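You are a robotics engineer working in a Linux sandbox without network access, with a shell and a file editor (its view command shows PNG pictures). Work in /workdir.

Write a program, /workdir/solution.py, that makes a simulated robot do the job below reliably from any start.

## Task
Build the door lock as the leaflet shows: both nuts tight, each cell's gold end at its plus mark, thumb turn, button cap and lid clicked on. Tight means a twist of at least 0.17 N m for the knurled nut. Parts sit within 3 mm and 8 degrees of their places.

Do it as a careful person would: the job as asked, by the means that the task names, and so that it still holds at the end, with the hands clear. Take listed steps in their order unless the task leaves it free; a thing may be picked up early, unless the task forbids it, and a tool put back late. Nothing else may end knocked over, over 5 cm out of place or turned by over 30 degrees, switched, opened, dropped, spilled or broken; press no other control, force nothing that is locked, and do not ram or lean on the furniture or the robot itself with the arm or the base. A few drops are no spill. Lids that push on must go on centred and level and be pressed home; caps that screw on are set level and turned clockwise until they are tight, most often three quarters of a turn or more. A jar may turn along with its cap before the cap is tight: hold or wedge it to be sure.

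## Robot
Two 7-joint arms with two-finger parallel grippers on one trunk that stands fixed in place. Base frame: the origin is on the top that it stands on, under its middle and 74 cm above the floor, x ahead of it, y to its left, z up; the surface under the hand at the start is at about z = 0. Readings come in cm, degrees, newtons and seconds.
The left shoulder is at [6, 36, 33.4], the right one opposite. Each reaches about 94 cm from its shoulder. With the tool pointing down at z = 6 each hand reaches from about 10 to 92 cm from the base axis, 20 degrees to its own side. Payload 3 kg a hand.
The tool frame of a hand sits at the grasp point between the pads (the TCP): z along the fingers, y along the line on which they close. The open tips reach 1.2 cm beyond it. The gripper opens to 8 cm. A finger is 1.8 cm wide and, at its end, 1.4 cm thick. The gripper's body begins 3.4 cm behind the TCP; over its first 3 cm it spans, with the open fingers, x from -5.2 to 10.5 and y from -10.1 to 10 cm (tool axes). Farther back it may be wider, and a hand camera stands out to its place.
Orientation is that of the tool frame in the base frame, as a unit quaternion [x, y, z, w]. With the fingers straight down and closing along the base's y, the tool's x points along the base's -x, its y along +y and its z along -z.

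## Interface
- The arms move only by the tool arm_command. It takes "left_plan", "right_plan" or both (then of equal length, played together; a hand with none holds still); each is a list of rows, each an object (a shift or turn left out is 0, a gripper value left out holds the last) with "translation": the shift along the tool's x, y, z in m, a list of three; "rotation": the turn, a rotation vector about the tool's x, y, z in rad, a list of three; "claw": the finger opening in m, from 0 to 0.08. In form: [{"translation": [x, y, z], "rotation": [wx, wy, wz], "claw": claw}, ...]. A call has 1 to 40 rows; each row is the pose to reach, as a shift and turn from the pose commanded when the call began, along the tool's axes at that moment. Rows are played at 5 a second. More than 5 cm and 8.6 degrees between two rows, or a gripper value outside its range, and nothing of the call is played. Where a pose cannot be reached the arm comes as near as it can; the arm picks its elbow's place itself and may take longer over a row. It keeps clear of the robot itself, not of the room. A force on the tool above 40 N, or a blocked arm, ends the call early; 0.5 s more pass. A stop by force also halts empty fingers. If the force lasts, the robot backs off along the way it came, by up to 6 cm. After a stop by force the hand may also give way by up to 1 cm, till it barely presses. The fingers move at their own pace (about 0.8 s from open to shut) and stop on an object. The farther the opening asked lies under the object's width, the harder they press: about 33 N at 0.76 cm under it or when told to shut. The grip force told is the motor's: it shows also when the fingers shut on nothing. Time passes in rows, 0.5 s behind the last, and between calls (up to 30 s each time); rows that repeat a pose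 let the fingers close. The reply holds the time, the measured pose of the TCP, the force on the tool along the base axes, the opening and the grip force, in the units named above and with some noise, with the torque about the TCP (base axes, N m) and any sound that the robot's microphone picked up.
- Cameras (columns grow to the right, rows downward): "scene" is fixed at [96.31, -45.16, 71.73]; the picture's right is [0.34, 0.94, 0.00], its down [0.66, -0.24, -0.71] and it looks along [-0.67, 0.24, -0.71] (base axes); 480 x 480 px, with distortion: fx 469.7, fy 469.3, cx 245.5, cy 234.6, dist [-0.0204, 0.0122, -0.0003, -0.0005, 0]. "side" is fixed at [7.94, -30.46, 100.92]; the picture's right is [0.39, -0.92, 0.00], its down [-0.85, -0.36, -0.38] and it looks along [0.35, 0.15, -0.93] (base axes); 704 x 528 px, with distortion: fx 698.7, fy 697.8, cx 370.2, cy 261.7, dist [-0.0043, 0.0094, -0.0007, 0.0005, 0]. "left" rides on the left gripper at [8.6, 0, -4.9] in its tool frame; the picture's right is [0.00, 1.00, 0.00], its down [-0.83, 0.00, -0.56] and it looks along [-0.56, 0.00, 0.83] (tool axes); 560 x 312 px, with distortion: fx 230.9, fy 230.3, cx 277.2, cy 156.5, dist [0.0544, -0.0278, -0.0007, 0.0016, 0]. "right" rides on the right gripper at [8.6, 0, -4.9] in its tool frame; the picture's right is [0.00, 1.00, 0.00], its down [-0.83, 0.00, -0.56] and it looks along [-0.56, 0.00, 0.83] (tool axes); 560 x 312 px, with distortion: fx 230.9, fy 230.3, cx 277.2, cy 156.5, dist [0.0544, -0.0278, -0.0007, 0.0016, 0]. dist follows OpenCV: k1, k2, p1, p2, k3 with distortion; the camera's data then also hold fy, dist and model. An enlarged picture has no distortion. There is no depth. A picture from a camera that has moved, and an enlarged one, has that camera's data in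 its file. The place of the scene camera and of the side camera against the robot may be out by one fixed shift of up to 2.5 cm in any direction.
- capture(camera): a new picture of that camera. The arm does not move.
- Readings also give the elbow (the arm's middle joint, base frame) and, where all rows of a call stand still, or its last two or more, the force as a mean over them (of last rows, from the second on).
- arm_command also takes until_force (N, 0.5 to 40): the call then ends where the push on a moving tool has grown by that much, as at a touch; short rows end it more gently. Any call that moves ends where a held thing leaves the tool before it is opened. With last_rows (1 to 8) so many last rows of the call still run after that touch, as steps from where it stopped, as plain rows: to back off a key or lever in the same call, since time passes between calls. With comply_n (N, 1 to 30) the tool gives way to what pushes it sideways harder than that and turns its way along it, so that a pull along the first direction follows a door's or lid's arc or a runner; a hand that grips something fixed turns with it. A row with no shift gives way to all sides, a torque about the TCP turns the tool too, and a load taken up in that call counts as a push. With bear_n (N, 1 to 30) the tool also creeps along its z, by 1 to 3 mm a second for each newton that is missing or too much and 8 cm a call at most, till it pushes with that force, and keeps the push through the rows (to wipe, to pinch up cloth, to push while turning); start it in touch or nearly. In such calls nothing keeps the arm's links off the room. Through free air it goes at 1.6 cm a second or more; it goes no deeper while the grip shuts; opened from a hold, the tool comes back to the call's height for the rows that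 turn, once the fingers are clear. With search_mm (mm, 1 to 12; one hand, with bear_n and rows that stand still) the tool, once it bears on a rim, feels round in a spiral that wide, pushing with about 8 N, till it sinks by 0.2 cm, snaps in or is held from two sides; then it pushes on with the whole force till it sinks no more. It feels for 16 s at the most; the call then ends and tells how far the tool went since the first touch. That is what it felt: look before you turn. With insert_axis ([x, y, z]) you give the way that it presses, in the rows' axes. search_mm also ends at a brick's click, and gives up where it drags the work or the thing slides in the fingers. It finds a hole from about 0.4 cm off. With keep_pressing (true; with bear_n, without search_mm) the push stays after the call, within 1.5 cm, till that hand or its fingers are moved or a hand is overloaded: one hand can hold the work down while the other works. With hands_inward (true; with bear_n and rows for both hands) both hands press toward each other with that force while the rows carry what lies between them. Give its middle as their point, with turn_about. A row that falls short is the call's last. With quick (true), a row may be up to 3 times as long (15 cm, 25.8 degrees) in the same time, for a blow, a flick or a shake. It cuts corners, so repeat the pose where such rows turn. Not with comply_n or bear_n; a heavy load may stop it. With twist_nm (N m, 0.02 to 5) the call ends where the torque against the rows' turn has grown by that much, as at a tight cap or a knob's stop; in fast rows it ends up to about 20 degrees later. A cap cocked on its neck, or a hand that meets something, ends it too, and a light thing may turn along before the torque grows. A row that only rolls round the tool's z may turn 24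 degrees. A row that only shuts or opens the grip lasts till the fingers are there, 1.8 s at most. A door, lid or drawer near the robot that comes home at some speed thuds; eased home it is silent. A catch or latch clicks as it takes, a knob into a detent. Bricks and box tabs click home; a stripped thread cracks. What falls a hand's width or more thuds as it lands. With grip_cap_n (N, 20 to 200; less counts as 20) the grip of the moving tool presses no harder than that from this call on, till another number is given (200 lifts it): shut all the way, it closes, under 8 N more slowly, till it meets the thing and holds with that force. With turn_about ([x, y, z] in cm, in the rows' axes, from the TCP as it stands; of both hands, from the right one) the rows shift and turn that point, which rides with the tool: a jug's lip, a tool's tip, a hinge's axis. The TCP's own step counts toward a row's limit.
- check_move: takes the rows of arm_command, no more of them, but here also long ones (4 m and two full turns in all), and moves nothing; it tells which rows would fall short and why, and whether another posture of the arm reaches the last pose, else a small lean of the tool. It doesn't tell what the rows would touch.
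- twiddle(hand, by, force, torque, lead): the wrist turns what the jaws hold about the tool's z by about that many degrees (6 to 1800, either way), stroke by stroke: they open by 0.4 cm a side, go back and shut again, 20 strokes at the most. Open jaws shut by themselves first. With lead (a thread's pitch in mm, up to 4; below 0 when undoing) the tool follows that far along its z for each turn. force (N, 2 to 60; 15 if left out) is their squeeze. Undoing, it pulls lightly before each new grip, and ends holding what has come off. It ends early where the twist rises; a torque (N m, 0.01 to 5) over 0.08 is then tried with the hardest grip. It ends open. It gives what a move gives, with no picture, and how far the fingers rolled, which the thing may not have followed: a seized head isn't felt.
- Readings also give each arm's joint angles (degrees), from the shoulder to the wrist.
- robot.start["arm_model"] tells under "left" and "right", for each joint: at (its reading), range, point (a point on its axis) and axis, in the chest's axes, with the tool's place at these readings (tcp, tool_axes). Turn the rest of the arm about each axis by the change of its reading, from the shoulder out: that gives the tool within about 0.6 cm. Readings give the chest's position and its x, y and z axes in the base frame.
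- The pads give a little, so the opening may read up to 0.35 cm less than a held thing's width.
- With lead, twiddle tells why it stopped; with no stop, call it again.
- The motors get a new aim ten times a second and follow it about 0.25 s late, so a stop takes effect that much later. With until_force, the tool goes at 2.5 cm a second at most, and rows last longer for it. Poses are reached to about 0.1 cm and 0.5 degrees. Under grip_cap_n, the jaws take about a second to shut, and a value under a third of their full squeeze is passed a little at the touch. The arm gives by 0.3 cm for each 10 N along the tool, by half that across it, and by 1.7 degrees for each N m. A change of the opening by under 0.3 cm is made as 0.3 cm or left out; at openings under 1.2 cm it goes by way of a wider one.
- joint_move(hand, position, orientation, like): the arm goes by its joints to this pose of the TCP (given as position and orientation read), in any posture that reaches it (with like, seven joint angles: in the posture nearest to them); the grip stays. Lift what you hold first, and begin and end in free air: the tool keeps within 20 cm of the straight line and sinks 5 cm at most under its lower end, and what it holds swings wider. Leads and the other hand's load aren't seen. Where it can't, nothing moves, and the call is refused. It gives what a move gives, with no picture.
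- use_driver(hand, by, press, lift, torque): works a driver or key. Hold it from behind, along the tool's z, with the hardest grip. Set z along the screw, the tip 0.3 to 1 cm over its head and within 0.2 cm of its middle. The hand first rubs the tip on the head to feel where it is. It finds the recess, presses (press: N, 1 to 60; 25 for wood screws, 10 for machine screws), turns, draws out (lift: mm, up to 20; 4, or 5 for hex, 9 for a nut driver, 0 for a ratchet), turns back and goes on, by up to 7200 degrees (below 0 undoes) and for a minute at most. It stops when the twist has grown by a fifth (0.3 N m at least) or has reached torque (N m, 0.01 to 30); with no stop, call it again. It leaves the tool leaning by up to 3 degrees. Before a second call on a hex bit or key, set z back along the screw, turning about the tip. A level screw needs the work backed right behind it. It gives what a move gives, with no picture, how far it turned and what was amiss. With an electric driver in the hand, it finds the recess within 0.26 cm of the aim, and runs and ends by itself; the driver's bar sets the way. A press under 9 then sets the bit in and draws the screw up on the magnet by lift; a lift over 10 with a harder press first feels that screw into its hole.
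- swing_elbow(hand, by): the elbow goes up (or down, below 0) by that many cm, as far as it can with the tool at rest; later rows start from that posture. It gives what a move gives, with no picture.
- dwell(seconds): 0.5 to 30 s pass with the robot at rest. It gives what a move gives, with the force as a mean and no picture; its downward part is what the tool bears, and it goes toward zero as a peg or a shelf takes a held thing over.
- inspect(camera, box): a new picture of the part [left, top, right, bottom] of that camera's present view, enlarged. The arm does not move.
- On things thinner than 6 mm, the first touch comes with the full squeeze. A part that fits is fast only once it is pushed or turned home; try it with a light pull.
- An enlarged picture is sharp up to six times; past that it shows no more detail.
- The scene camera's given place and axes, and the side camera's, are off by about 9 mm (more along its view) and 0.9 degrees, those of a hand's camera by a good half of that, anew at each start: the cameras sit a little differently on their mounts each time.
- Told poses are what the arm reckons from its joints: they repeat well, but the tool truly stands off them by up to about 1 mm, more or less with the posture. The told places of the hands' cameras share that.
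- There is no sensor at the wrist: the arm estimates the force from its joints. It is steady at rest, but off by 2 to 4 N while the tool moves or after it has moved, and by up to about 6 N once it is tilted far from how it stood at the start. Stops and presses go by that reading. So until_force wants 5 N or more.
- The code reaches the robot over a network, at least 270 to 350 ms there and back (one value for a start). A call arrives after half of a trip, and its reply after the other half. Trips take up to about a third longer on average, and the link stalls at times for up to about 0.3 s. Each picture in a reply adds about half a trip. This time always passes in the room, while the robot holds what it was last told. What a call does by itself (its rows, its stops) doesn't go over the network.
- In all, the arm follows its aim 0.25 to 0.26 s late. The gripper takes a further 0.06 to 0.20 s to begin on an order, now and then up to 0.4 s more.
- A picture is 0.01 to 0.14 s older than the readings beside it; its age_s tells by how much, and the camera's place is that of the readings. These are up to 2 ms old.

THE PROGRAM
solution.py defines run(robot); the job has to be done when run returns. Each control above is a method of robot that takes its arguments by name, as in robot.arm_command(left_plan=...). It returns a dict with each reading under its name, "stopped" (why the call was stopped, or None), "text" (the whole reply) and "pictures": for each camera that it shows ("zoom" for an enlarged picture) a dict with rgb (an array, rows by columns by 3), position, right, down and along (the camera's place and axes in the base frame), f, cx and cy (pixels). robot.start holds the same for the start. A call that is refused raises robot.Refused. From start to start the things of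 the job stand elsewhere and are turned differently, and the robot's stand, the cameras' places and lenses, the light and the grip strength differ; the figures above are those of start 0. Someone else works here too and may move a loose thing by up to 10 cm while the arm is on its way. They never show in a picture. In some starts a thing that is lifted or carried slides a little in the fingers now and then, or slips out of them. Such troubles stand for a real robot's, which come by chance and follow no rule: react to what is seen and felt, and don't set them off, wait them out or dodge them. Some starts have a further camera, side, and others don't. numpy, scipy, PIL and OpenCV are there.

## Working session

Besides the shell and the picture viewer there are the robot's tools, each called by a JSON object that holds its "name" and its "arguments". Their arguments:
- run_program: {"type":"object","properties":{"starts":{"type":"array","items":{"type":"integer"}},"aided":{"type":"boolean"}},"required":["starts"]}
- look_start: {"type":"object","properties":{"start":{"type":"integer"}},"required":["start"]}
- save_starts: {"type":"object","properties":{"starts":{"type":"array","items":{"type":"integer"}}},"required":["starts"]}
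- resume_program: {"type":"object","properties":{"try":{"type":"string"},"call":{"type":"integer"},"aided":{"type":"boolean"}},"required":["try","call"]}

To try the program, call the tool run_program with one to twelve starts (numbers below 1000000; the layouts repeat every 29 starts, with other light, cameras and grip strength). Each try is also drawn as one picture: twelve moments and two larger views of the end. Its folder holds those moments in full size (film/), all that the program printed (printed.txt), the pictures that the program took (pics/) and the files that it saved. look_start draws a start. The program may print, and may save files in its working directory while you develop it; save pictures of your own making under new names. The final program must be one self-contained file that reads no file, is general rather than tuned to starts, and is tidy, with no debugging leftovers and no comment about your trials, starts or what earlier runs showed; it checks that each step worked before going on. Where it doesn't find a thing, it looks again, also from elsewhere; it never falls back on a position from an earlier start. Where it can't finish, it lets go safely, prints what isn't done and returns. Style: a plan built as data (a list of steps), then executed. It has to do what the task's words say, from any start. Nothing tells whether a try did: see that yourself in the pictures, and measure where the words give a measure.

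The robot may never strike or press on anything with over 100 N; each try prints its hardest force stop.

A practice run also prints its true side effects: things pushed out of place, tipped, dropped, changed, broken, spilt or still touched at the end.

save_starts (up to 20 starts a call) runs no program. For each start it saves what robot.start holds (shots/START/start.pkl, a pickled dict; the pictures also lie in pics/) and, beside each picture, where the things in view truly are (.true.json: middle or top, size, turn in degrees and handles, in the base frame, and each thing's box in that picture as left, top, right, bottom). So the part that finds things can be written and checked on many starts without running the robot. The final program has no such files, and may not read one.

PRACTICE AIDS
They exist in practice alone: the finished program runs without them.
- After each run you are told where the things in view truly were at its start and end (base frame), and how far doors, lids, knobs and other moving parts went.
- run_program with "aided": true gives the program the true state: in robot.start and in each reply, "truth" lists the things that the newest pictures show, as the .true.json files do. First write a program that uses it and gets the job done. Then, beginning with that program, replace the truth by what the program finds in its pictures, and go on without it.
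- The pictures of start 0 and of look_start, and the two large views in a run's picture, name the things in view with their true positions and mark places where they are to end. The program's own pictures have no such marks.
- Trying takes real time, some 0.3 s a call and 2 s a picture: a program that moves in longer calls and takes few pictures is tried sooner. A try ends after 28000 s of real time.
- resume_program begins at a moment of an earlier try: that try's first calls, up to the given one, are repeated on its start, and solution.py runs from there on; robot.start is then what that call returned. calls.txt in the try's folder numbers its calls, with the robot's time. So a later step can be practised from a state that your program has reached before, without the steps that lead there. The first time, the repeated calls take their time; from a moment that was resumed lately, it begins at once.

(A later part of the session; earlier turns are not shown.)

```bash
cd /workdir && ls && wc -l src/* && cat build.py && cat exp/bias.py && cat exp/full.py
```

```text
bad0.pkl
bad1.pkl
bad2.pkl
build.py
colours.py
dev.py
ed.py
exp
fh0.pkl
fh1.pkl
fh2.pkl
fitparts.py
fitplate.py
fitplate2.py
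fitplate3.py
grab.py
lay.py
lib.py
m9.pkl
mkresume.py
mkset.py
mkset2.py
montage.py
o1.txt
o2.txt
ortho.py
pics
plate0.pkl
plate_cam.pkl
plate_tool.pkl
plates.pkl
probe_rows.pkl
runs
set_close.pkl
set_survey.pkl
shots
show.py
showplan.sh
solution.py
spots.pkl
src
src_v1
src_v2
src_v3
start0
summ.py
t_a.py
t_align.py
t_align2.py
t_an.py
t_an2.py
t_an3.py
t_an4.py
t_an5.py
t_arm.py
t_arm2.py
t_b2.py
t_bad.py
t_base.py
t_bias.py
t_cal.py
t_cal2.py
t_col.py
t_cover.py
t_ex.py
t_fh.py
t_fing.py
t_fing2.py
t_fit.py
t_hist.py
t_id.py
t_leaf.py
t_mount.py
t_one.py
t_park.py
t_plan.py
t_plan2.py
t_plates.py
t_probe.py
t_probe2.py
t_probe3.py
t_rack.py
t_rec.py
t_ref.py
t_rel.py
t_scale.py
t_scale2.py
t_spot.py
t_spot2.py
t_spread.py
t_why.py
t_x.py
t_y.py
trace.txt
truth.py
view
xlib.py
   232 src/a_geom.py
   137 src/b_arm.py
   294 src/c_motion.py
   232 src/d_shapes.py
   314 src/e_vision.py
    74 src/f_bench.py
   237 src/g_carry.py
   217 src/h_look.py
    45 src/i_steps.py
   308 src/j_work.py
  2090 total
"""build.py [extra files...]: solution.py = src/[a-z]_*.py (only those up to letter given by -u) + extra"""
import sys,glob
args=sys.argv[1:]; upto='z'
if args and args[0]=='-u': upto=args[1]; args=args[2:]
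files=[f for f in sorted(glob.glob('/workdir/src/?_*.py')) if f.split('/')[-1][0]<=upto]+args
open('/workdir/solution.py','w').write(''.join(open(f).read() for f in files))
print(files)

_line_up=Builder.line_up; _rng=np.random.default_rng(5)
def _biased(self,arm,step,host,seat):
    a=_rng.random()*6.28; r=0.0 if step.kind is CELL else 0.2
    trace('BIAS',r*np.cos(a),r*np.sin(a))
    return _line_up(self,arm,step,host,shift(r*np.cos(a),r*np.sin(a))@seat)
Builder.line_up=_biased

_run=run
def run(robot):
    c0=_time.process_time()
    for c,p in robot.start['pictures'].items(): LOG.append(dict(call=-1-len(LOG),cam=c,box=None,pic=dict(p,rgb=cv2.imencode('.png',p['rgb'])[1]),read={a:v for a,v in robot.start.items() if a not in('pictures','arm_model')},state=None))
    try: _run(robot)
    except Exception: trace(traceback.format_exc()); print('CRASH',traceback.format_exc()[-300:])
    save(); trace('END cpu',_time.process_time()-c0)
```

```bash
cd /workdir && cat src/g_carry.py
```

```text
# ---------------------------------------------------------------- choosing hand, grip and posture

@dataclass
class Reach:
    """How a hand comes down to a part that stands, or is to stand, at `part`, and how far it can roll there."""
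    cost: float
    part: np.ndarray
    above: np.ndarray = None
    opening: float = 0.0
    roll: float = 0.0


@dataclass(eq=False)
class Carry:
    """One way to take a thing up and set it down. `hold` is the tool's pose in the thing's frame.

    A hand that cannot come right over the thing comes down `side` off it, and a closing finger sweeps the thing in.
    """
    cost: float
    hand: str
    thing: Thing
    hold: np.ndarray
    width: float
    take: Reach
    side: float = 0.0
    put: Reach = None
    clicks: int = 0
    turned: float = 0.0


def raised(T, height):
    """The tool drawn back to this height, along its own axis unless that is too flat."""
    back = -T[:3, 2]
    way = np.r_[back[:2] / max(back[2], norm(back[:2])), 1]
    return shift(*way * (height - T[2, 3])) @ T


def lowest(tool, boxes):
    return tool[2, 3] + np.minimum(boxes[:, 0] * tool[2, :3], boxes[:, 1] * tool[2, :3]).sum(1).min()


def hand_gap(tool, boxes, points):
    """The least gap between the hand's boxes and the points or the table."""
    local = apply(inv(tool), points)
    local = local[(np.abs(local) < 13).all(1)]
    out = np.maximum(boxes[:, None, 0] - local, local - boxes[:, None, 1])
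    return min((norm(out.clip(0)) + out.max(-1).clip(None, 0)).min(initial=9), 3 * lowest(tool, boxes))


def holding(grip, yaw, lean=0.0, back=0.0):
    """The tool's pose in the frame of a thing on the table: leant, set back, and raised till the tips clear the table."""
    tool = pose(grip.centre, yaw) @ shift(back) @ POINTING_DOWN @ turn(y=lean) @ shift(z=grip.depth - TIP)
    return shift(z=max(0, 0.22 - lowest(tool, hand_boxes(grip.width + 1.8)[3:]))) @ tool


@cache
def holds(kind, grip, lean, back):
    """The tool's poses for a grip and slant in which the pads still meet the full width, and the hand meets nothing else."""
    def span(tool):
        x, y, z = apply(inv(tool), kind.skin).T
        between_pads = y[(np.abs(x) < 0.8) & (z < TIP - 0.2)]
        return np.ptp(between_pads) if len(between_pads) else 0

    found = []
    for yaw in (yaw for yaw in grip.yaws if yaw < kind.period):
        tools = (shift(z=up) @ holding(grip, yaw, lean, back) for up in np.arange(0, 0.8, 0.1))
        tool = next((tool for tool in tools if hand_gap(tool, hand_boxes(grip.width + 0.7), kind.skin) > 0.1), None)
        if tool is not None and span(tool) > max(span(holding(grip, yaw)) - 0.05, grip.width - 0.4):
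            found.append(tool)
    return found


# Ways to come at a thing, the plainest first: lean, set back, and the share of the spare opening that is swept.
SLANTS = ((0, 0, 0), (15, 0, 0), (0, 0.45, 0), (15, 0.45, 0), (25, 0, 0), (25, 0.6, 0), (35, 0, 0), (35, 0.5, 0), (25, 1.2, 0),
          (45, 0, 0), (45, 0.5, 0), (0, 0, 1), (15, 0, 1), (25, 0, 1), (53, 0, 0), (53, 0.5, 0), (35, 0, 1), (45, 0, 1))


class Planner:
    def __init__(self, room, bench):
        self.room, self.bench = room, bench
        self.failed = []

    def shun(self, carry):
        """Makes later plans differ from one that did not work."""
        self.failed += [(carry.hand, reach.part @ carry.hold) for reach in (carry.take, carry.put)]

    def descent(self, hand, tool, height):
        """The cost of the best way straight down to a tool pose, and the postures at its start and end."""
        best = np.inf, None, None
        if len(self.room.choices(hand, tool)[0]):
            choices, costs = self.room.choices(hand, raised(tool, height))
            for q, cost in zip(choices[:18:3], costs[:18:3]):
                if cost < best[0] - 1:
                    way = follow(hand, q, tool, 3)
                    best = min(best, (self.room.strain(hand, way).max(), q, way[-1]), key=lambda option: option[0])
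        return best

    def free_roll(self, hand, q, tool, boxes, points):
        """How far the hand can roll on from a posture, in steps of ROUND."""
        angles = np.arange(0, 151, ROUND)
        strains = self.room.strain(hand, q + np.outer(angles, np.eye(7)[6]))
        free = [strain < np.inf and hand_gap(tool @ turn(z=a), boxes, points) > 0.1 for a, strain in zip(angles, strains)]
        return ROUND * ((free + [False]).index(False) - 1)

    def reach(self, hand, thing, at, hold, width, spares, sink=0.0, side=0.0):
        """The best Reach to a thing at a pose, among the turns in which the thing looks the same.

        A thing that is to `sink` on a thread needs room for the hand to roll, down to that depth.
        """
        points = self.bench.skin(at[:3, 3], 12 + abs(side), [thing])
        swept, hold = apply(hold @ shift(y=side) @ inv(hold), thing.kind.skin), hold @ shift(y=side)
        best = Reach(np.inf, at)
        for yaw in np.arange(0, 360, thing.kind.period if tilt_of(at) < 3 else 360):
            part = at @ pose(yaw=yaw)
            if side and cdist(apply(part, swept[::3]), points).min(initial=1) < 0.3:
                continue
            gaps = [hand_gap(part @ hold, hand_boxes(width + spare, width), points) for spare in spares]
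            spare, gap = next(((s, g) for s, g in zip(spares, gaps) if g > 0.4), (spares[-1], gaps[-1]))
            crowding = 0.6 / gap + (spare < spares[0]) if gap > 0.03 else np.inf
            crowding += 4 * sum(h == hand and norm(untwist(inv(T) @ part @ hold) * [8, 8, 8, 1, 1, 1]) < 25 for h, T in self.failed)
            if crowding + 2 < best.cost:
                (cost, above, down), roll = self.descent(hand, part @ hold, thing.kind.lift + 2 * abs((part @ hold)[2, 0])), 0
                if sink and cost + crowding < best.cost:
                    roll = self.free_roll(hand, down, shift(z=-sink) @ part @ hold, hand_boxes(width + spare), points)
                    cost += 500 / roll - 3 if roll > 40 else np.inf
                if cost + crowding < best.cost:
                    best = Reach(cost + crowding, part, above, width + spare, roll)
        return best

    def takes(self, thing, at, grips, slants, hands=HANDS):
        """Every way to take a thing up from a pose, as Carry with no place to go."""
        found = []
        for grip, (lean, back, sweep), hand in itertools.product(grips, slants, hands):
            side = sweep * (3.5 - grip.width / 2)
            for hold in holds(thing.kind, grip, lean, back):
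                take = self.reach(hand, thing, at, hold, grip.width, (8 - grip.width,) if side else (1.8, 1.2, 0.7), side=side)
                if take.cost < np.inf:
                    extra = abs(lean) / 8 + 2 * abs(back) + abs(side) + 2 * (grip is not thing.kind.grips[0])
                    found.append(Carry(take.cost + extra, hand, thing, hold, grip.width, take, side))
        return sorted(found, key=lambda carry: carry.cost)

    def deliver(self, takes, goal, sink=0.0):
        """The best of these ways to take a thing that also sets it down at the goal."""
        best = None
        for take in takes:
            if best is None or take.cost + 2 < best.cost:
                put = self.reach(take.hand, take.thing, goal, take.hold, take.width, (0.9, 0.5), sink)
                if take.cost + put.cost < (np.inf if best is None else best.cost):
                    best = replace(take, cost=take.cost + put.cost, put=put)
        return best

    def fitting(self, step, seat):
        """The hands, grips and slants with which a part can be brought to its seat; the hand leans only where it must."""
        thing = Thing(step.kind, seat)
        for leans in [(0,)] if step.finish else [(0,), (15, -15)]:
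            ways = [(hand, grip, (lean, 0, 0)) for hand in HANDS for grip in thing.kind.grips for lean in leans if grip.fits
                    and any(self.reach(hand, thing, seat, hold, grip.width, (0.5,), step.sink).cost < np.inf
                            for hold in holds(thing.kind, grip, lean, 0))]
            if ways:
                return ways
        return []

    def direct(self, step, thing, at, seat, ways):
        """A Carry from a pose straight to the seat."""
        takes = [take for hand, grip, slant in ways for take in self.takes(thing, at, [grip], [slant], [hand])]
        return self.deliver(sorted(takes, key=lambda carry: carry.cost), seat, step.sink)

    def free_spots(self, thing, margin=2):
        """Clear places on the table near the base, the best for both hands first."""
        base = self.bench.first(BASE).at
        spots = apply(base, list(itertools.product(range(-42, 43, 3), range(-15, 19, 3), [0])))
        others = self.bench.skin(base[:3, 3], 70, [thing])
        clear = np.minimum(cdist(spots[:, :2], others[::3, :2]).min(1), spots[:, 0] - 18) - thing.kind.radius
        awkward = sum(np.abs(norm((spots - s)[:, :2]) - 50) for s in SHOULDER.values()) / 6 - np.minimum(clear, 6)
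        chosen = []
        for k in np.argsort(awkward):
            if clear[k] > margin and all(norm(spots[k] - spot) > 7 for spot in chosen):
                chosen.append(spots[k])
        return chosen

    def relay(self, step, thing, seat, ways):
        """A Carry to a free place from which the thing can be taken to its seat."""
        found = []
        for lean, back, sweep in SLANTS:
            slants = {(way * lean, way * back, side) for way in (1, -1) for side in (sweep, -sweep)}
            found += self.takes(thing, thing.at, thing.kind.grips, sorted(slants))
            takes, best = sorted(found, key=lambda carry: carry.cost)[:6], None
            if takes and takes[0].cost > 11 + lean / 5 and (lean, back, sweep) != SLANTS[-1]:
                continue
            for count, spot in enumerate(self.free_spots(thing)[:12] if takes else []):
                for yaw in np.arange(0, thing.kind.period, 45):
                    there = pose(spot, yaw + yaw_of(seat))
                    first = self.deliver(takes, there)
                    if first and (best is None or first.cost + 6 < best.cost):
                        second = self.direct(step, thing, there, seat, ways)
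                        if second and (best is None or first.cost + second.take.cost < best.cost):
                            best = replace(first, cost=first.cost + second.take.cost)
                if best and best.cost < 16 + 3 * count:
                    break
            if best:
                return best
            found = [take for take in found if take not in takes]
        return None

    def tipped(self, take):
        """The pose over the origin in which a thing held like this is best let go to come upright, and its cost."""
        options = []
        for lean in range(-32, 65, 4):
            tool = tool_at((0, 0, 0), 0, lean)
            at = tool @ inv(take.hold)
            bottom = apply(at, take.thing.kind.points)[:, 2].min()
            height = max(-bottom, 0.3 - lowest(tool, hand_boxes(take.width + 1)))
            fall = 4 * (bottom + height) + 2 * (apply(at, take.thing.kind.middle)[2] + height)
            options.append((tilt_of(at @ take.thing.kind.rest) / 3 + fall + abs(lean) / 20, shift(*-at[:2, 3], height) @ at))
        return min(options, key=lambda option: option[0])

    def righting(self, thing):
        """A Carry to a free place that turns a fallen thing as far toward upright as the table lets the hand lean."""
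        slants = [(lean, back * np.sign(lean), 0) for lean in (-24, -15, 15, 30, 40) for back in (0, -0.4)]
        takes = self.takes(thing, thing.at, thing.kind.grips, [(0, 0, 0), *slants])
        options = sorted(((take, *self.tipped(take)) for take in takes), key=lambda option: option[0].cost / 3 + option[1])
        spots = self.free_spots(thing, 5)[:8]
        for take, _, at in options[:12]:
            carries = list(filter(None, (self.deliver([take], pose(spot, yaw) @ at)
                                         for spot in spots for yaw in range(0, 360, 45))))
            if carries:
                return min(carries, key=lambda carry: carry.cost)
        return None

    def aside(self, carry):
        """The same Carry, to a free place on the table or else back to where it began."""
        spots = self.free_spots(carry.thing)
        ways = (self.deliver([replace(carry, cost=0)], pose(spot, yaw))
                for spot in spots for yaw in np.arange(0, carry.thing.kind.period, 90))
        return next(filter(None, ways), replace(carry, put=carry.take))
```

```bash
cd /workdir && cat src/j_work.py src/i_steps.py
```

```text
# ---------------------------------------------------------------- handling the parts
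# How far a pose may be off its guess, along and about the axes.

LYING = (0.4, 0.4, 0.04, 0.05, 0.05, 5)
STANDING = (0.2, 0.2, 0.15, 0.05, 0.05, 0.3)
HELD_LEVEL = (0.5, 0.1, 0.5, 0.1, 0.1, 2)
HELD_TILTED = (0.5, 0.1, 0.5, 2, 12, 3)
SEATED = (0.3, 0.3, 0.3, 3, 3, 4)
SPIRAL = np.array([(r * np.cos(84 * r), r * np.sin(84 * r), -0.18) for r in 0.34 * np.sqrt(np.linspace(0, 1, 75))])
NUT_TORQUE_NM = (0.21, 0.3)
NUT_LEAD = 0.1 / 360


class Builder(Station):
    """Carries out the steps. `carry` is what a hand holds now, with the hold as last seen."""

    def __init__(self, robot):
        super().__init__(robot)
        self.planner = Planner(self.room, self.bench)
        self.carry = None

    def do(self, step):
        """Fits one part; after a trouble it clears the hands, looks for what has gone and plans anew."""
        self.planner.failed, seated = [], None
        for _ in range(16):
            carry = None
            try:
                self.clear_hands()
                while self.bench.gaps:
                    self.search(PARTS, self.bench.gaps.pop())
                if seated and seated.thing in self.bench.things:
                    self.go(self.arms[seated.hand], seated.put.above)
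                else:
                    carry, direct = self.plan(step)
                    trace('==', step.kind.name, 'direct' if direct else 'righting' if carry.thing.fallen else 'relay', carry.hand, carry.cost, carry.width, np.degrees(np.arccos(-carry.hold[2, 2])), self.link.readings['t'])
                    self.take(carry)
                    if not direct:
                        self.set_down(sure=not carry.thing.fallen)
                        continue
                    seated = self.fit_in(step)
                return self.finish(step, seated)
            except Trouble as trouble:
                print(f'Trouble with the {step.kind.name}: {trouble}.')
                if carry:
                    self.planner.shun(carry)
        raise Impasse(f'the {step.kind.name} could not be fitted')

    def plan(self, step):
        """A Carry for the step's part, and whether it leads to the seat or to a better place on the table."""
        seat = self.base.at @ step.seat @ shift(z=step.stop)
        ways = self.planner.fitting(step, seat)
        for _ in range(2):
            if not self.bench.loose(step.kind):
                self.search([step.kind], self.base.xy)
            things = sorted(self.bench.loose(step.kind), key=lambda thing: thing.fallen)
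            carries = list(filter(None, (self.planner.direct(step, t, t.at, seat, ways) for t in things if not t.fallen)))
            if carries:
                return min(carries, key=lambda carry: carry.cost), True
            for thing in things:
                carry = self.planner.righting(thing) if thing.fallen else self.planner.relay(step, thing, seat, ways)
                if carry:
                    return carry, False
                self.bench.forget(thing)
        raise Impasse(f'no hand can take the {step.kind.name}' if things else f'the {step.kind.name} is not to be found')

    # -- taking and putting

    def take(self, carry):
        arm, thing, kind = self.arms[carry.hand], carry.thing, carry.thing.kind

        def confirm():
            if thing in self.bench.things and not self.examine(arm, thing):
                self.bench.forget(thing)
            if thing not in self.bench.things or thing.kind is not kind or norm(apply(thing.at - carry.take.part, kind.points)).max() > 2:
                raise Trouble('it does not lie as it did')

        self.go(arm, carry.take.above)
        arm.grip(carry.take.opening)
        thing.at = carry.take.part
        self.notice(arm)
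        confirm()
        hold = carry.hold @ shift(y=carry.side)
        tool = thing.at @ hold
        self.approach(arm, raised(tool, max(thing.points[:, 2].max() + TIP + 1, tool[2, 3] + 2.5)))
        if thing.strayed:
            confirm()
        view = self.view(arm, arm.close_up(thing.surround(0.3)), thing)
        at, edges = fit([view], thing.kind.solids, thing.at, LYING)
        trace('near', untwist(inv(thing.at) @ at), edges, truly(self.link, kind.part, at @ kind.rest))
        if edges < 0.35:
            self.bench.forget(thing)
            raise Trouble('it is not under the hand')
        thing.at, tool = at, at @ hold
        if hand_gap(tool, hand_boxes(carry.take.opening), self.bench.skin(thing.xy, 12, [thing])) < -0.1:
            raise Trouble('there is no room for the fingers')
        self.approach(arm, tool)
        width = arm.grip(0)
        self.carry = replace(carry, width=width)
        arm.load = max(EMPTY_HAND, norm(apply(inv(carry.hold), thing.kind.points)).max() + 1)
        trace('grip', untwist(inv(tool) @ arm.at), width, carry.width, arm.reading('grip_force'))
        if not -0.2 - 0.14 * carry.width < width - carry.width < 0.3:
            self.let_go(arm, carry.take.opening, at)
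            raise Trouble('the fingers did not get it right')
        self.rise(arm, thing.kind.lift)

    def approach(self, arm, goal):
        if arm.line(goal, 0.5, until_force=12):
            raise Trouble('the hand met something')

    def look_in_hand(self, arm):
        """Sets the hold right by a picture, since a part may lie off the middle or slide in the fingers."""
        carry, thing = self.carry, self.carry.thing
        if abs(arm.width - carry.width) > 0.2 + 0.1 * carry.width:
            raise Trouble('it has slipped')
        thing.at = arm.at @ inv(carry.hold)
        view = self.view(arm, arm.close_up(thing.surround(0.5)), thing)
        tool, solids = view[0].tool, placed(thing.kind.solids, inv(carry.hold))
        level, tilted = (fit([view], solids, tool, spread, 0.55) for spread in (HELD_LEVEL, HELD_TILTED))
        seen, edges = tilted if tilted[1] > level[1] + 0.08 else level
        trace('in hand', untwist(inv(tool) @ level[0]), level[1], untwist(inv(tool) @ tilted[0]), tilted[1], arm.width)
        if edges < 0.4:
            raise Trouble('it lies askew in the fingers')
        carry.hold = carry.hold @ inv(seen) @ tool

    def let_go(self, arm, opening, at):
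        self.carry.thing.at, self.carry, arm.load = at, None, 0.0
        arm.release(opening)

    def set_down(self, sure):
        """Puts the held thing on the table. Unless it is sure to stay as it is put, it has to be found again."""
        arm, thing, put = self.arms[self.carry.hand], self.carry.thing, self.carry.put
        self.go(arm, put.above)
        with suppress(Trouble):
            self.look_in_hand(arm)
        goal = put.part @ self.carry.hold
        self.approach(arm, shift(z=1.5) @ goal)
        arm.line(shift(z=-0.1) @ goal, 0.2, until_force=8)
        trace('set down', (arm.at - goal)[:3, 3], arm.reading('force'))
        self.let_go(arm, put.opening, put.part)
        if not sure:
            self.bench.forget(thing)
        self.rise(arm)

    def clear_hands(self):
        """Puts aside what a hand still holds, or notes that it has gone."""
        if self.carry:
            arm, thing = self.arms[self.carry.hand], self.carry.thing
            if arm.grip(0) < 0.3:
                trace('DROPPED', thing.kind.name, arm.at[:3, 3], [(T[:3, 3].round(1).tolist(), t) for T, t in true_now(self.link, thing.kind.part)])
                self.let_go(arm, 3, pose((*arm.at[:2, 3], 0)))
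                self.bench.forget(thing)
            else:
                self.rise(arm, thing.kind.lift)
                self.carry = self.planner.aside(self.carry)
                self.set_down(sure=False)

    # -- fitting

    def host(self, step):
        """What the step's part is set on, and that thing's pose in the base's frame."""
        return (self.bench.first(COVER), COVER_SEAT) if step.kind is CAP else (self.base, np.eye(4))

    def fit_in(self, step):
        """Brings the held part into its seat, lets it go and gives the Carry that did so."""
        carry, arm = self.carry, self.arms[self.carry.hand]
        host, home = self.host(step)
        self.go(arm, carry.put.above)
        carry.clicks = self.link.clicks
        for _ in range(2):
            place = self.line_up(arm, step, host, inv(self.base.at @ home) @ carry.put.part)
            if self.lower(arm, step, place):
                break
            arm.line(shift(z=step.entry + 0.5) @ arm.aim)
        else:
            raise Trouble('it does not go into its seat')
        if step.sink:
            place[:2, 3] = (arm.at @ inv(carry.hold))[:2, 3]
            self.stroke(arm, place, carry)
        self.let_go(arm, carry.put.opening, shift(z=-step.stop) @ place)
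        carry.thing.fitted = True
        return carry

    def line_up(self, arm, step, host, seat):
        """Holds the part near its seat, sees both in one view and brings it over the seat; tells where to let it go."""
        over = shift(z=step.entry - step.stop)
        aside = max(0.0, 2 * (step.kind.radius - 3.8))
        arm.line(shift(z=1.3) @ over @ host.at @ seat @ self.carry.hold @ shift(x=-aside))
        self.look_in_hand(arm)
        seen, edges = fit([self.view(arm, arm.picture(), host)], host.kind.solids, host.at, STANDING)
        trace('host', untwist(inv(host.at) @ seen), edges)
        place = (seen if edges > 0.35 else host.at) @ seat
        place = pose(place[:3, 3], yaw_of(place))
        if aside:
            arm.line(shift(z=1.3) @ over @ place @ self.carry.hold)
        self.approach(arm, shift(z=0.4) @ over @ place @ self.carry.hold)
        trace('over seat', untwist(inv(arm.aim) @ arm.at), arm.reading('force'))
        return place

    def lower(self, arm, step, place):
        """Lowers the part by feel; where it catches, slides it round in a spiral. Tells whether it got down."""
        goal, level, pieces = place @ self.carry.hold, np.inf, []
        off = np.zeros(3)
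        while True:
            stopped = arm.line(shift(*off[:2], -0.1) @ goal, 0.12, until_force=8)
            off = (arm.at - goal)[:3, 3]
            trace('down', stopped, off, arm.reading('force'), truly(self.link, step.kind, place))
            if arm.width < 0.3:
                raise Trouble('it has slipped')
            if off[2] < step.slack:
                arm.line(shift(*off) @ goal)
                return True
            if off[2] < level - 0.1:
                level, pieces = off[2], np.array_split(off + SPIRAL, 5)
            if not pieces:
                return False
            stopped = arm.path([shift(*point) @ goal for point in pieces.pop(0)], until_force=14)
            off = (arm.at - goal)[:3, 3]
            trace('slid', stopped, off, arm.reading('force'))

    def finish(self, step, carry):
        """Makes a seated part fast, draws the hand back and looks at the result."""
        arm, fast = self.arms[carry.hand], True
        if step.finish == 'screw':
            fast = self.screw(arm, step, carry)
        elif step.finish:
            fast = self.press(arm, carry.thing, carry.clicks + (step.finish == 'click'))
        self.rise(arm)
        host, home = self.host(step)
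        seat = inv(self.base.at @ home) @ shift(z=-step.stop) @ carry.put.part
        carry.thing.at = host.at @ seat
        arms = itertools.chain([arm], (self.go_look(carry.thing.at[:3, 3], (distance,)) for distance in (22, 30)))
        if not any(self.is_seated(looking, carry.thing, host, seat) for looking in arms):
            self.bench.forget(carry.thing)
            raise Trouble('it is not in its seat')
        if not fast:
            raise Trouble('it is not fast')

    def press(self, arm, thing, clicks):
        """Presses a part with the shut fingertips; tells whether it went down and the clicks have been heard."""
        top = tool_at(apply(thing.at, [0, 0, thing.kind.height + TIP]), yaw_of(arm.aim @ POINTING_DOWN))
        arm.line(shift(z=1.3) @ top)
        arm.grip(0)
        for across, force in ((0, 27), (0.4, 30), (-0.4, 30), (0, 35)):
            arm.line(top @ shift(across, 0, 1.5), 0.1, until_force=force)
            trace('pressed', (arm.at - top)[:3, 3], arm.reading('force'), self.link.clicks - clicks, truly(self.link, thing.kind, thing.at))
            if (arm.at - top)[2, 3] < 0.32 and self.link.clicks >= clicks:
                return True
            arm.line(shift(z=1.0) @ top)
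        return False

    def stroke(self, arm, nut, carry):
        """Turns the gripped nut clockwise about its axis; tells by how much, and whether it stalled."""
        start, roll = arm.aim, carry.put.roll
        stalled = arm.path([nut @ pose((0, 0, -angle * NUT_LEAD), -angle) @ inv(nut) @ start
                            for angle in np.linspace(0, roll, 2 + int(roll / 8))[1:]],
                           twist_nm=float(np.clip(0.009 * arm.reading('grip_force'), *NUT_TORQUE_NM)))
        turned = untwist(inv(start) @ arm.at)[5]
        carry.turned += turned
        trace('stroke', turned, stalled, (arm.at - nut)[:3, 3], arm.reading('force'), arm.reading('ft_torque'), arm.width, truly(self.link, NUT, nut))
        return turned, stalled

    def screw(self, arm, step, carry):
        """Turns the nut down stroke by stroke; tells whether it stands the twist, with fresh grips as well."""
        nut, stalls, limit = carry.thing.at, 0, carry.turned + 1.5 * step.sink / NUT_LEAD
        arm.grip(carry.put.opening)
        while carry.turned < limit:
            height = max(step.sink - carry.turned * NUT_LEAD, 0)
            start = shift(z=height) @ nut @ holding(NUT.grips[0], 0)
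            arm.roll(untwist(inv(arm.aim) @ start)[5])
            arm.line(start)
            held = arm.grip(0) > NUT.grips[0].width - 0.7
            turned, stalled = self.stroke(arm, nut, carry) if held else (0, False)
            stalls = stalled * (1 + stalls * (turned < 30))
            arm.grip(carry.put.opening)
            if not held or stalls >= (2 if height < 0.07 else 5):
                trace('screwed', carry.turned, stalls, self.link.readings['t'])
                return held
        return False

    def is_seated(self, arm, thing, host, seat):
        """Whether a close look shows a part in its seat on the host, and the right way round."""
        picture = arm.close_up(thing.surround(4))
        seen, _ = fit([self.view(arm, picture, host)], host.kind.solids, host.at, STANDING, 0.25)
        at, edges = fit([self.view(arm, picture, thing)], thing.kind.solids, seen @ seat, SEATED)
        off = untwist(inv(seen @ seat) @ at)
        colours, reversed_colours = (likeness(picture, thing.kind, at @ way) for way in EITHER_WAY)
        trace('seated', off, edges, colours, reversed_colours, truly(self.link, thing.kind, host.at @ seat))
        return edges > 0.45 and colours > max(0.35, reversed_colours - 0.15) and np.all(np.abs(off) < (0.5, 0.5, 0.6, 7, 7, 8))


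def run(robot):
    builder = B[0] = Builder(robot)
    left = leaflet_steps((1, 1, 1, 1))
    try:
        left = leaflet_steps(builder.survey())
        while left:
            builder.do(left[0])
            left.pop(0)
    except (Trouble, Impasse) as trouble:
        print(f'Stopped: {trouble}.')
    with suppress(Trouble):
        builder.clear_hands()
    for arm in builder.arms.values():
        with suppress(Trouble):
            builder.park(arm)
    print('Not done: ' + ', '.join(step.kind.name for step in left) if left else 'The lock is built.')


# ---------------------------------------------------------------- the leaflet's steps

@dataclass
class Step:
    """A part and its seat in the base's frame.

    The part meets its guides `entry` above the seat and is let go `stop` above it. `finish` is what makes it fast.
    """
    kind: Kind
    seat: np.ndarray
    entry: float
    finish: str = ''
    stop: float = 0.0

    @property
    def slack(self):
        """How far short the part may stop and still be in its guides; a cell rests on its springs."""
        return 0.5 if self.finish == 'press' else min(0.3, 0.45 * (self.entry - self.stop))

    @property
    def sink(self):
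        """How far the part goes down on a thread."""
        return self.stop if self.finish == 'screw' else 0.0


COVER_SEAT = shift(4.3, 0, DECK)
COVER_TOP = DECK + 3.4


def leaflet_steps(plus_ends):
    """The plan, for a holder with its plus marks at these ends (1 or -1 along y)."""
    return [*(Step(CELL, pose((x, 0, DECK), 90 - 90 * end), 1.0, 'press', 0.5) for x, end in zip(SLOTS, plus_ends)),
            Step(BUZZER, shift(*RING, DECK), 0.4),
            Step(BOLT, shift(BOLT_PIN[0] + 2.14, BOLT_PIN[1], DECK), 1.05),
            Step(BOARD, shift(1.3, -3.22, 2.2), 0.75),
            Step(MOTOR, shift(*CRADLE, DECK), 0.4),
            Step(LARGE_GEAR, shift(*SPINDLE, 2.2), 4.55),
            Step(SMALL_GEAR, shift(*POST, 2.2), 1.75),
            Step(COVER, COVER_SEAT, 5.1),
            *(Step(NUT, shift(*stud, COVER_TOP), 0.9, 'screw', 0.6) for stud in STUDS),
            Step(CAP, COVER_SEAT @ shift(*STEM, 3.4), 0.65, 'click'),
            Step(TURN, shift(*SPINDLE, DECK + 4.6), 0.5, 'click'),
            Step(LID, shift(-6.3, 0, DECK), 3.4, 'click')]
```

```bash
cd /workdir && cat src/c_motion.py src/f_bench.py
```

```text
# ---------------------------------------------------------------- moving clear of things

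class Trouble(Exception):
    """A step did not work; the program may try it again."""


class Impasse(Exception):
    """The job cannot be brought any further."""


class Refusal(Trouble):
    """The robot would not do a call."""


SELF_PAIRS = np.array([(i, j) for i, j in itertools.combinations(range(len(SPHERES)), 2)
                       if SPHERE_LINK[j] - SPHERE_LINK[i] >= 4
                       or SPHERE_LINK[i] == 4 and SPHERE_LINK[j] == 6 and SPHERES[i, 2] < -5])
GENTLE = 0.6
JOINT_WEIGHT = np.array([1, 1, 1, 1, 0.6, 0.6, 0.35])
FOLDS = ((-44, 140), (-30, 125), (-35, 105), (-20, 85), (-25, 75))


def folded(way, shoulder, elbow):
    """An arm drawn in toward its own foot, with the tool pointing down."""
    return np.array([way, shoulder, 0, elbow, 0, 180 - shoulder - elbow, 0.0])


class Room:
    """What the links must keep clear of: the robot itself, the table, walls and tall things."""

    def __init__(self):
        self.walls = np.zeros((0, 4))
        self.tall = []
        self.posture, self.parked = {}, {}
        self.refused = {hand: [] for hand in HANDS}
        self.random = np.random.default_rng(0)

    def furnish(self, base, stand):
        """Sets the walls behind and beside the work, and a place for each arm to wait that is far from the work."""
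        feet = apply(inv(base), list(SHOULDER.values()))[:, 0]
        back = apply(inv(base), stand.points.mean(0))[1] + 4
        self.walls = np.array([(0, -1, 0, back), (1, 0, 0, max(64, 14 - feet.min())),
                               (-1, 0, 0, max(64, 14 + feet.max()))]) @ inv(base)
        self.tall = [stand]
        places = [*itertools.product(range(-40, 41, 16), range(-20, 21, 10)), *itertools.product((-9, 0, 9), (-4, 4))]
        tools = [base @ tool_at((x, y, 5), yaw) for x, y in places for yaw in range(0, 360, 90)]
        self.parked = {}
        self.parked = {hand: self.waiting_posture(hand, base, tools) for hand in HANDS}

    def waiting_posture(self, hand, base, tools):
        """The folded posture that is least in the way of the other arm at these tool poses, and easy to swing to."""
        theirs = np.vstack([self.choices(OTHER[hand], T)[0][:1] for T in tools])
        centres = sphere_centres(OTHER[hand], theirs).reshape(-1, 3)
        toward = np.degrees(np.arctan2(*(base[:3, 3] - SHOULDER[hand])[1::-1]))

        def cost(q):
            gaps = cdist(centres, sphere_centres(hand, q[None])[0]).reshape(len(theirs), -1).min(1)
            cramped = max(0, 3 - self.clearance(hand, np.linspace(np.r_[toward, q[1:]], q, 16), {}).min())
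            overhead = max(0, 55 - norm((tool_pose(hand, q) - base)[:2, 3]))
            return abs(q[0] - toward) / 30 - q[3] / 25 + 8 * np.clip(26 - gaps, 0, 14).mean() + 3 * cramped + overhead / 6

        return min((folded(way, *bend) for way in range(-150, 151, 15) for bend in FOLDS), key=cost)

    def clearance(self, hand, q, others, load=0.0):
        """The least gap of each posture, with the other arm as in `others` and a ball of radius `load` in hand."""
        centres, radii, links = sphere_centres(hand, q), SPHERES[:, 3], SPHERE_LINK
        i, j = SELF_PAIRS.T
        gaps = [norm(centres[:, i] - centres[:, j]) - radii[i] - radii[j] - np.where(links[i] < 2, OWN_MARGIN, -0.5),
                centres[..., 2] - radii + np.where(links < 6, -4.5, 2)]
        for shoulder in SHOULDER.values():
            outer = centres[:, links >= 2]
            beyond = np.stack([norm((outer - shoulder)[..., :2]), outer[..., 2]], -1) - FOOT_ZONE
            gaps.append(norm(beyond.clip(0)) + beyond.max(-1).clip(None, 0) - radii[links >= 2])
        if load:
            centres = np.concatenate([centres, tool_points(hand, q)[:, None]], 1)
            radii, links = np.r_[radii, load], np.r_[links, 6]
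        fixed = STAND_SPHERES
        if OTHER[hand] in others:
            other = sphere_centres(OTHER[hand], others[OTHER[hand]][None])[0]
            fixed = np.vstack([fixed, np.c_[other, SPHERES[:, 3] + OWN_MARGIN]])
        outer = links >= 2
        apart = cdist(centres[:, outer].reshape(-1, 3), fixed[:, :3]) - fixed[:, 3]
        gaps.append(apart.min(1).reshape(len(q), -1) - radii[outer])
        gaps += [centres[:, outer] @ wall[:3] + wall[3] - radii[outer] for wall in self.walls]
        gaps += [(centres @ s.planes[:, :3].T + s.planes[:, 3]).max(-1) - radii for s in self.tall]
        return np.concatenate(gaps, 1).min(1)

    def hides(self, eye, points, hand=None):
        """Which points the robot hides from an eye, not counting the hand that carries the eye."""
        balls = np.vstack([STAND_SPHERES] + [np.c_[sphere_centres(h, self.posture[h][None])[0], SPHERES[:, 3]]
                                             [(SPHERE_LINK < 6) | (h != hand)] for h in HANDS])
        rays, centres = points - eye, balls[:, :3] - eye
        share = (rays @ centres.T / norm(rays)[:, None] ** 2).clip(0, 1)
        return (norm(share[..., None] * rays[:, None] - centres) < balls[:, 3]).any(1)

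    def strain(self, hand, q):
        """How awkward each posture is, or how like one that the robot refused; infinite where it is not free."""
        spare, gap = limit_room(hand, q), self.clearance(hand, q, self.parked)
        cost = ((q[:, 2] / 50) ** 2 + (q[:, 4] / 60) ** 2 + 25 / spare.clip(1) + 6 / gap.clip(0.5, 8)
                + (np.minimum(q[:, 3] - 60, 0) / 15) ** 2
                + sum(8 * np.exp(-(norm((q - refused)[:, :6]) / 40) ** 2) for refused in self.refused[hand]))
        return np.where((spare > 7) & (gap > 0.7), cost, np.inf)

    def choices(self, hand, T):
        """Free postures for a tool pose with their costs, the most comfortable first."""
        q = postures(hand, T)
        q = q[(limit_room(hand, q) > 13) & (np.abs(q[:, 2]) < 100) & (np.abs(q[:, 4]) < 120) & (q[:, 3] > 35)]
        cost = self.strain(hand, q) if len(q) else np.zeros(0)
        order = np.argsort(cost)[:np.isfinite(cost).sum()]
        return q[order], cost[order]

    def route(self, hand, start, goal, load):
        """Postures through which straight joint moves lead to the goal, well above the work."""
        ends = np.array([start, goal])
        at_ends = self.clearance(hand, ends, self.posture, load) - 0.3
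        floor = min(CLEAR_HEIGHT + 2, tool_points(hand, ends)[:, 2].min()) - 1.5

        def free(a, b):
            q = np.linspace(a, b, 2 + int(np.abs(JOINT_WEIGHT * (b - a)).max() / 2))
            level = link_frames(hand, q)[0][:, 6, 2, 2].max() < -0.2
            need = (at_ends + (cdist(q * JOINT_WEIGHT, ends * JOINT_WEIGHT) - 15).clip(0) / 15).min(1).clip(None, 2.5)
            return (level and tool_points(hand, q)[:, 2].min() > floor
                    and np.all(self.clearance(hand, q, self.posture, load) > need))

        if free(start, goal):
            return [goal]
        trees = [[[start]], [[goal]]]
        for attempt in range(2500):
            aim = self.random.normal(start + self.random.random() * (goal - start), (15 + attempt / 25) * JOINT_WEIGHT)
            aim = aim.clip(LIMITS[hand][:, 0] + 14, LIMITS[hand][:, 1] - 14)
            grown = []
            for tree in trees:
                path = min(tree, key=lambda p: norm(JOINT_WEIGHT * (p[-1] - aim)))
                for share in (1.0, 0.3):
                    step = path[-1] + share * (aim - path[-1])
                    if free(path[-1], step):
                        tree.append(path + [step])
                        grown += [tree[-1]] * (share == 1)
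                        break
            if len(grown) == 2:
                path, short = grown[0] + grown[1][-2::-1], [start]
                while len(path) > 1:
                    path = path[next((k for k in range(len(path) - 1, 1, -1) if free(path[0], path[k])), 1):]
                    short.append(path[0])
                return short[1:]
        raise Trouble(f'no free way for the {hand} arm')

    def lowered(self, hand, q, height, load):
        """A posture like this one with the tool down at a height, if that is free."""
        T = tool_pose(hand, q)
        way = follow(hand, q, shift(z=min(0, height - T[2, 3])) @ T)
        free = (limit_room(hand, way) > 13) & (self.clearance(hand, way, self.posture, load) > 2.5)
        return way[max(0, [*free, False].index(False) - 1)]


class Arm:
    """One arm with its hand and camera. `load` is how far what it holds stands out from the grasp point."""

    def __init__(self, name, link, room):
        self.name, self.link, self.room = name, link, room
        self.lens = Picture(link.robot.start['pictures'][name])
        self.mount = np.eye(4)
        self.load = 0.0
        self.aim = self.at

    def reading(self, key):
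        return np.array(self.link.readings[f'{self.name}_{key}'], float)

    @property
    def at(self):
        T = pose(self.reading('position'))
        T[:3, :3] = Rotation.from_quat(self.reading('orientation')).as_matrix()
        return T

    @property
    def q(self):
        return self.reading('joint angles') * SENSE[self.name]

    @property
    def width(self):
        return float(self.reading('gripper_width'))

    def play(self, rows, **options):
        return self.link.call('arm_command', **{f'{self.name}_plan': rows}, **options)

    def path(self, poses, **options):
        """Goes through poses, one a row. With until_force or twist_nm it tells whether it was stopped."""
        moves = [untwist(inv(self.aim) @ T) for T in poses]
        stopped = self.play([{'translation': (move[:3] / 100).tolist(), 'rotation': np.radians(move[3:]).tolist()}
                             for move in moves], **options)['stopped']
        astray = norm(untwist(inv(poses[-1]) @ self.at) / [1, 1, 1, 5, 5, 5]) > 0.7
        self.aim = self.at if stopped or astray else poses[-1]
        if astray and not stopped:
            self.room.refused[self.name].append(self.q)
        if stopped and not options or astray and not stopped:
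            raise Trouble(f'the {self.name} hand did not get where it was sent')
        return bool(stopped)

    def line(self, goal, pace=GENTLE, **options):
        """Goes straight, `pace` cm a row."""
        move = untwist(inv(self.aim) @ goal)
        count = int(np.clip(np.ceil(max(norm(move[:3]) / pace, norm(move[3:]) / 7)), 1, 40))
        return self.path([between(self.aim, goal, k / count) for k in range(1, count + 1)], **options)

    def roll(self, angle):
        """Turns the hand quickly about its own axis."""
        count = int(abs(angle) / 23) + 1
        self.path([self.aim @ turn(z=angle * k / count) for k in range(1, count + 1)])

    def grip(self, opening, **options):
        if self.play([{'claw': float(np.clip(opening, 0, 8)) / 100}], **options)['stopped']:
            self.aim = self.at
        return self.width

    def release(self, opening):
        """Opens the fingers, and wider for as long as they still clamp something."""
        for wider in opening + np.array([0, 0.4, 0.8]):
            if self.grip(wider) < wider - 0.15 or self.reading('grip_force') < 8:
                break

    def travel(self, goal):
        """Goes by the joints to a posture on a way that is clear, and level if the hand holds something.

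        The robot finds its own way past a piece that it refuses.
        """
        corners, pieces = [self.q, *self.room.route(self.name, self.q, goal, self.load or EMPTY_HAND)], []
        for start, end in zip(corners, corners[1:]):
            way = tool_points(self.name, np.linspace(start, end, 9))
            bow = norm(way - np.linspace(way[0], way[-1], 9)).max()
            count = 1 + int(max(np.sqrt(bow / (1.5 if self.load else 5)), np.abs(JOINT_WEIGHT * (end - start)).max() / 70))
            pieces.extend(np.linspace(start, end, count + 1)[1:])
        height = tool_points(self.name, np.array([self.q, goal]))[:, 2].max()
        for q in pieces[:-1]:
            with suppress(Refusal):
                self.swing(self.room.lowered(self.name, q, height, self.load) if self.load else q)
        try:
            self.swing(goal)
        except Refusal:
            self.room.refused[self.name].append(goal)
            raise

    def swing(self, q):
        T = tool_pose(self.name, q)
        stopped = self.link.call('joint_move', hand=self.name, position=T[:3, 3].tolist(),
                                 orientation=Rotation.from_matrix(T[:3, :3]).as_quat().tolist(),
                                 like=(q * SENSE[self.name]).tolist())['stopped']
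        self.aim = T
        if stopped or norm((self.at - T)[:3, 3]) > 2:
            self.aim = self.at
            raise Trouble(f'the {self.name} arm was stopped on its way')

    def picture(self, box=None):
        if box is None:
            data = self.link.call('capture', camera=self.name)['pictures'][self.name]
        else:
            data = self.link.call('inspect', camera=self.name, box=[int(round(b)) for b in box])['pictures']['zoom']
        picture = Picture(data)
        picture.tool = picture.told @ inv(MOUNT)
        picture.tool[:3, 3] = self.reading('position')
        picture.at = picture.tool @ MOUNT @ self.mount
        return picture

    def close_up(self, points, most=4.0):
        """A picture enlarged to just hold these points."""
        self.lens.at = self.at @ MOUNT @ self.mount
        size = np.array([self.lens.width, self.lens.height])
        uv = self.lens.project(points).clip(0, size)
        half = size / 2 * np.clip(np.max((np.ptp(uv, axis=0) + 16) / size), 1 / most, 1)
        middle = np.clip((uv.min(0) + uv.max(0)) / 2, half, size - half)
        return self.picture(np.r_[middle - half, middle + half])


class Link:
    """The robot, with its newest readings and the number of clicks that it has heard."""

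    def __init__(self, robot, room):
        self.robot, self.room, self.readings, self.clicks = robot, room, {}, 0
        self.note(robot.start)

    def note(self, reply):
        self.readings.update(reply)
        for hand in HANDS:
            self.room.posture[hand] = np.array(self.readings[f'{hand}_joint angles'], float) * SENSE[hand]

    def call(self, control, **arguments):
        try:
            reply = getattr(self.robot, control)(**arguments)
        except self.robot.Refused as refusal:
            raise Refusal(f'{control} was refused: {refusal}') from None
        self.note(reply)
        self.clicks += 'snap' in str(reply.get('heard'))
        return reply


# ---------------------------------------------------------------- what lies where

@dataclass(eq=False)
class Thing:
    """A thing at its level pose. One that has `strayed` from where it first lay may lie in any way."""
    kind: Kind
    at: np.ndarray
    fitted: bool = False
    strayed: bool = False

    @property
    def fallen(self):
        return self.kind is not self.kind.part

    @property
    def solids(self):
        return placed(self.kind.solids, self.at)

    @property
    def points(self):
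        return apply(self.at, self.kind.points)

    @property
    def xy(self):
        return self.at[:2, 3]

    def surround(self, margin):
        """Points that enclose all that the thing may take up, and a margin."""
        points = np.vstack([apply(self.at @ doubt, self.kind.points) for doubt in self.kind.doubts])
        return (points[:, None] + circle(0, 0, 0, margin, 4)).reshape(-1, 3)


class Bench:
    """The things on the table, as last seen, and the places from which things have gone."""

    def __init__(self):
        self.things, self.gaps = [], []

    def forget(self, thing):
        self.things.remove(thing)
        self.gaps.append(thing.xy)

    def first(self, kind):
        return next((t for t in self.things if t.kind is kind), None)

    def loose(self, kind):
        return [t for t in self.things if t.kind.part is kind and not t.fitted]

    def lacks(self, kind):
        return PARTS.get(kind, 1) - sum(t.kind.part is kind for t in self.things)

    def has_room(self, thing):
        """Whether a thing could lie there without being inside another; a cell may lie on the rack."""
        top = apply(thing.at, np.vstack(list(probes(thing.kind)[0].values()))) * [1, 1, 0]
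        others = [t for t in self.near(thing.xy, thing.kind.radius, [thing]) if {t.kind, thing.kind} != {CELL, RACK}]
        return not others or blocked(np.array([*thing.xy, 999]), top, [s for t in others for s in t.solids]).mean() < 0.2

    def ground(self, thing):
        """The height at which a loose thing lies: on the table, or a cell on the rack."""
        rack = self.first(RACK)
        on_rack = rack and thing.kind is CELL and np.all(np.abs(apply(inv(rack.at), thing.at[:3, 3])[:2]) < (7.4, 1.2))
        return 0.5 if on_rack else 0.0

    def near(self, xy, reach, without=()):
        return [t for t in self.things if t not in without and norm(t.xy - xy[:2]) < reach + t.kind.radius]

    def solids(self, xy, reach, without=()):
        return [s for t in self.near(xy, reach, without) for s in t.solids]

    def skin(self, xy, reach, without=()):
        return np.vstack([np.zeros((0, 3))] + [apply(t.at, t.kind.skin) for t in self.near(xy, reach, without)
                                               if t.kind is not LEAFLET])
```

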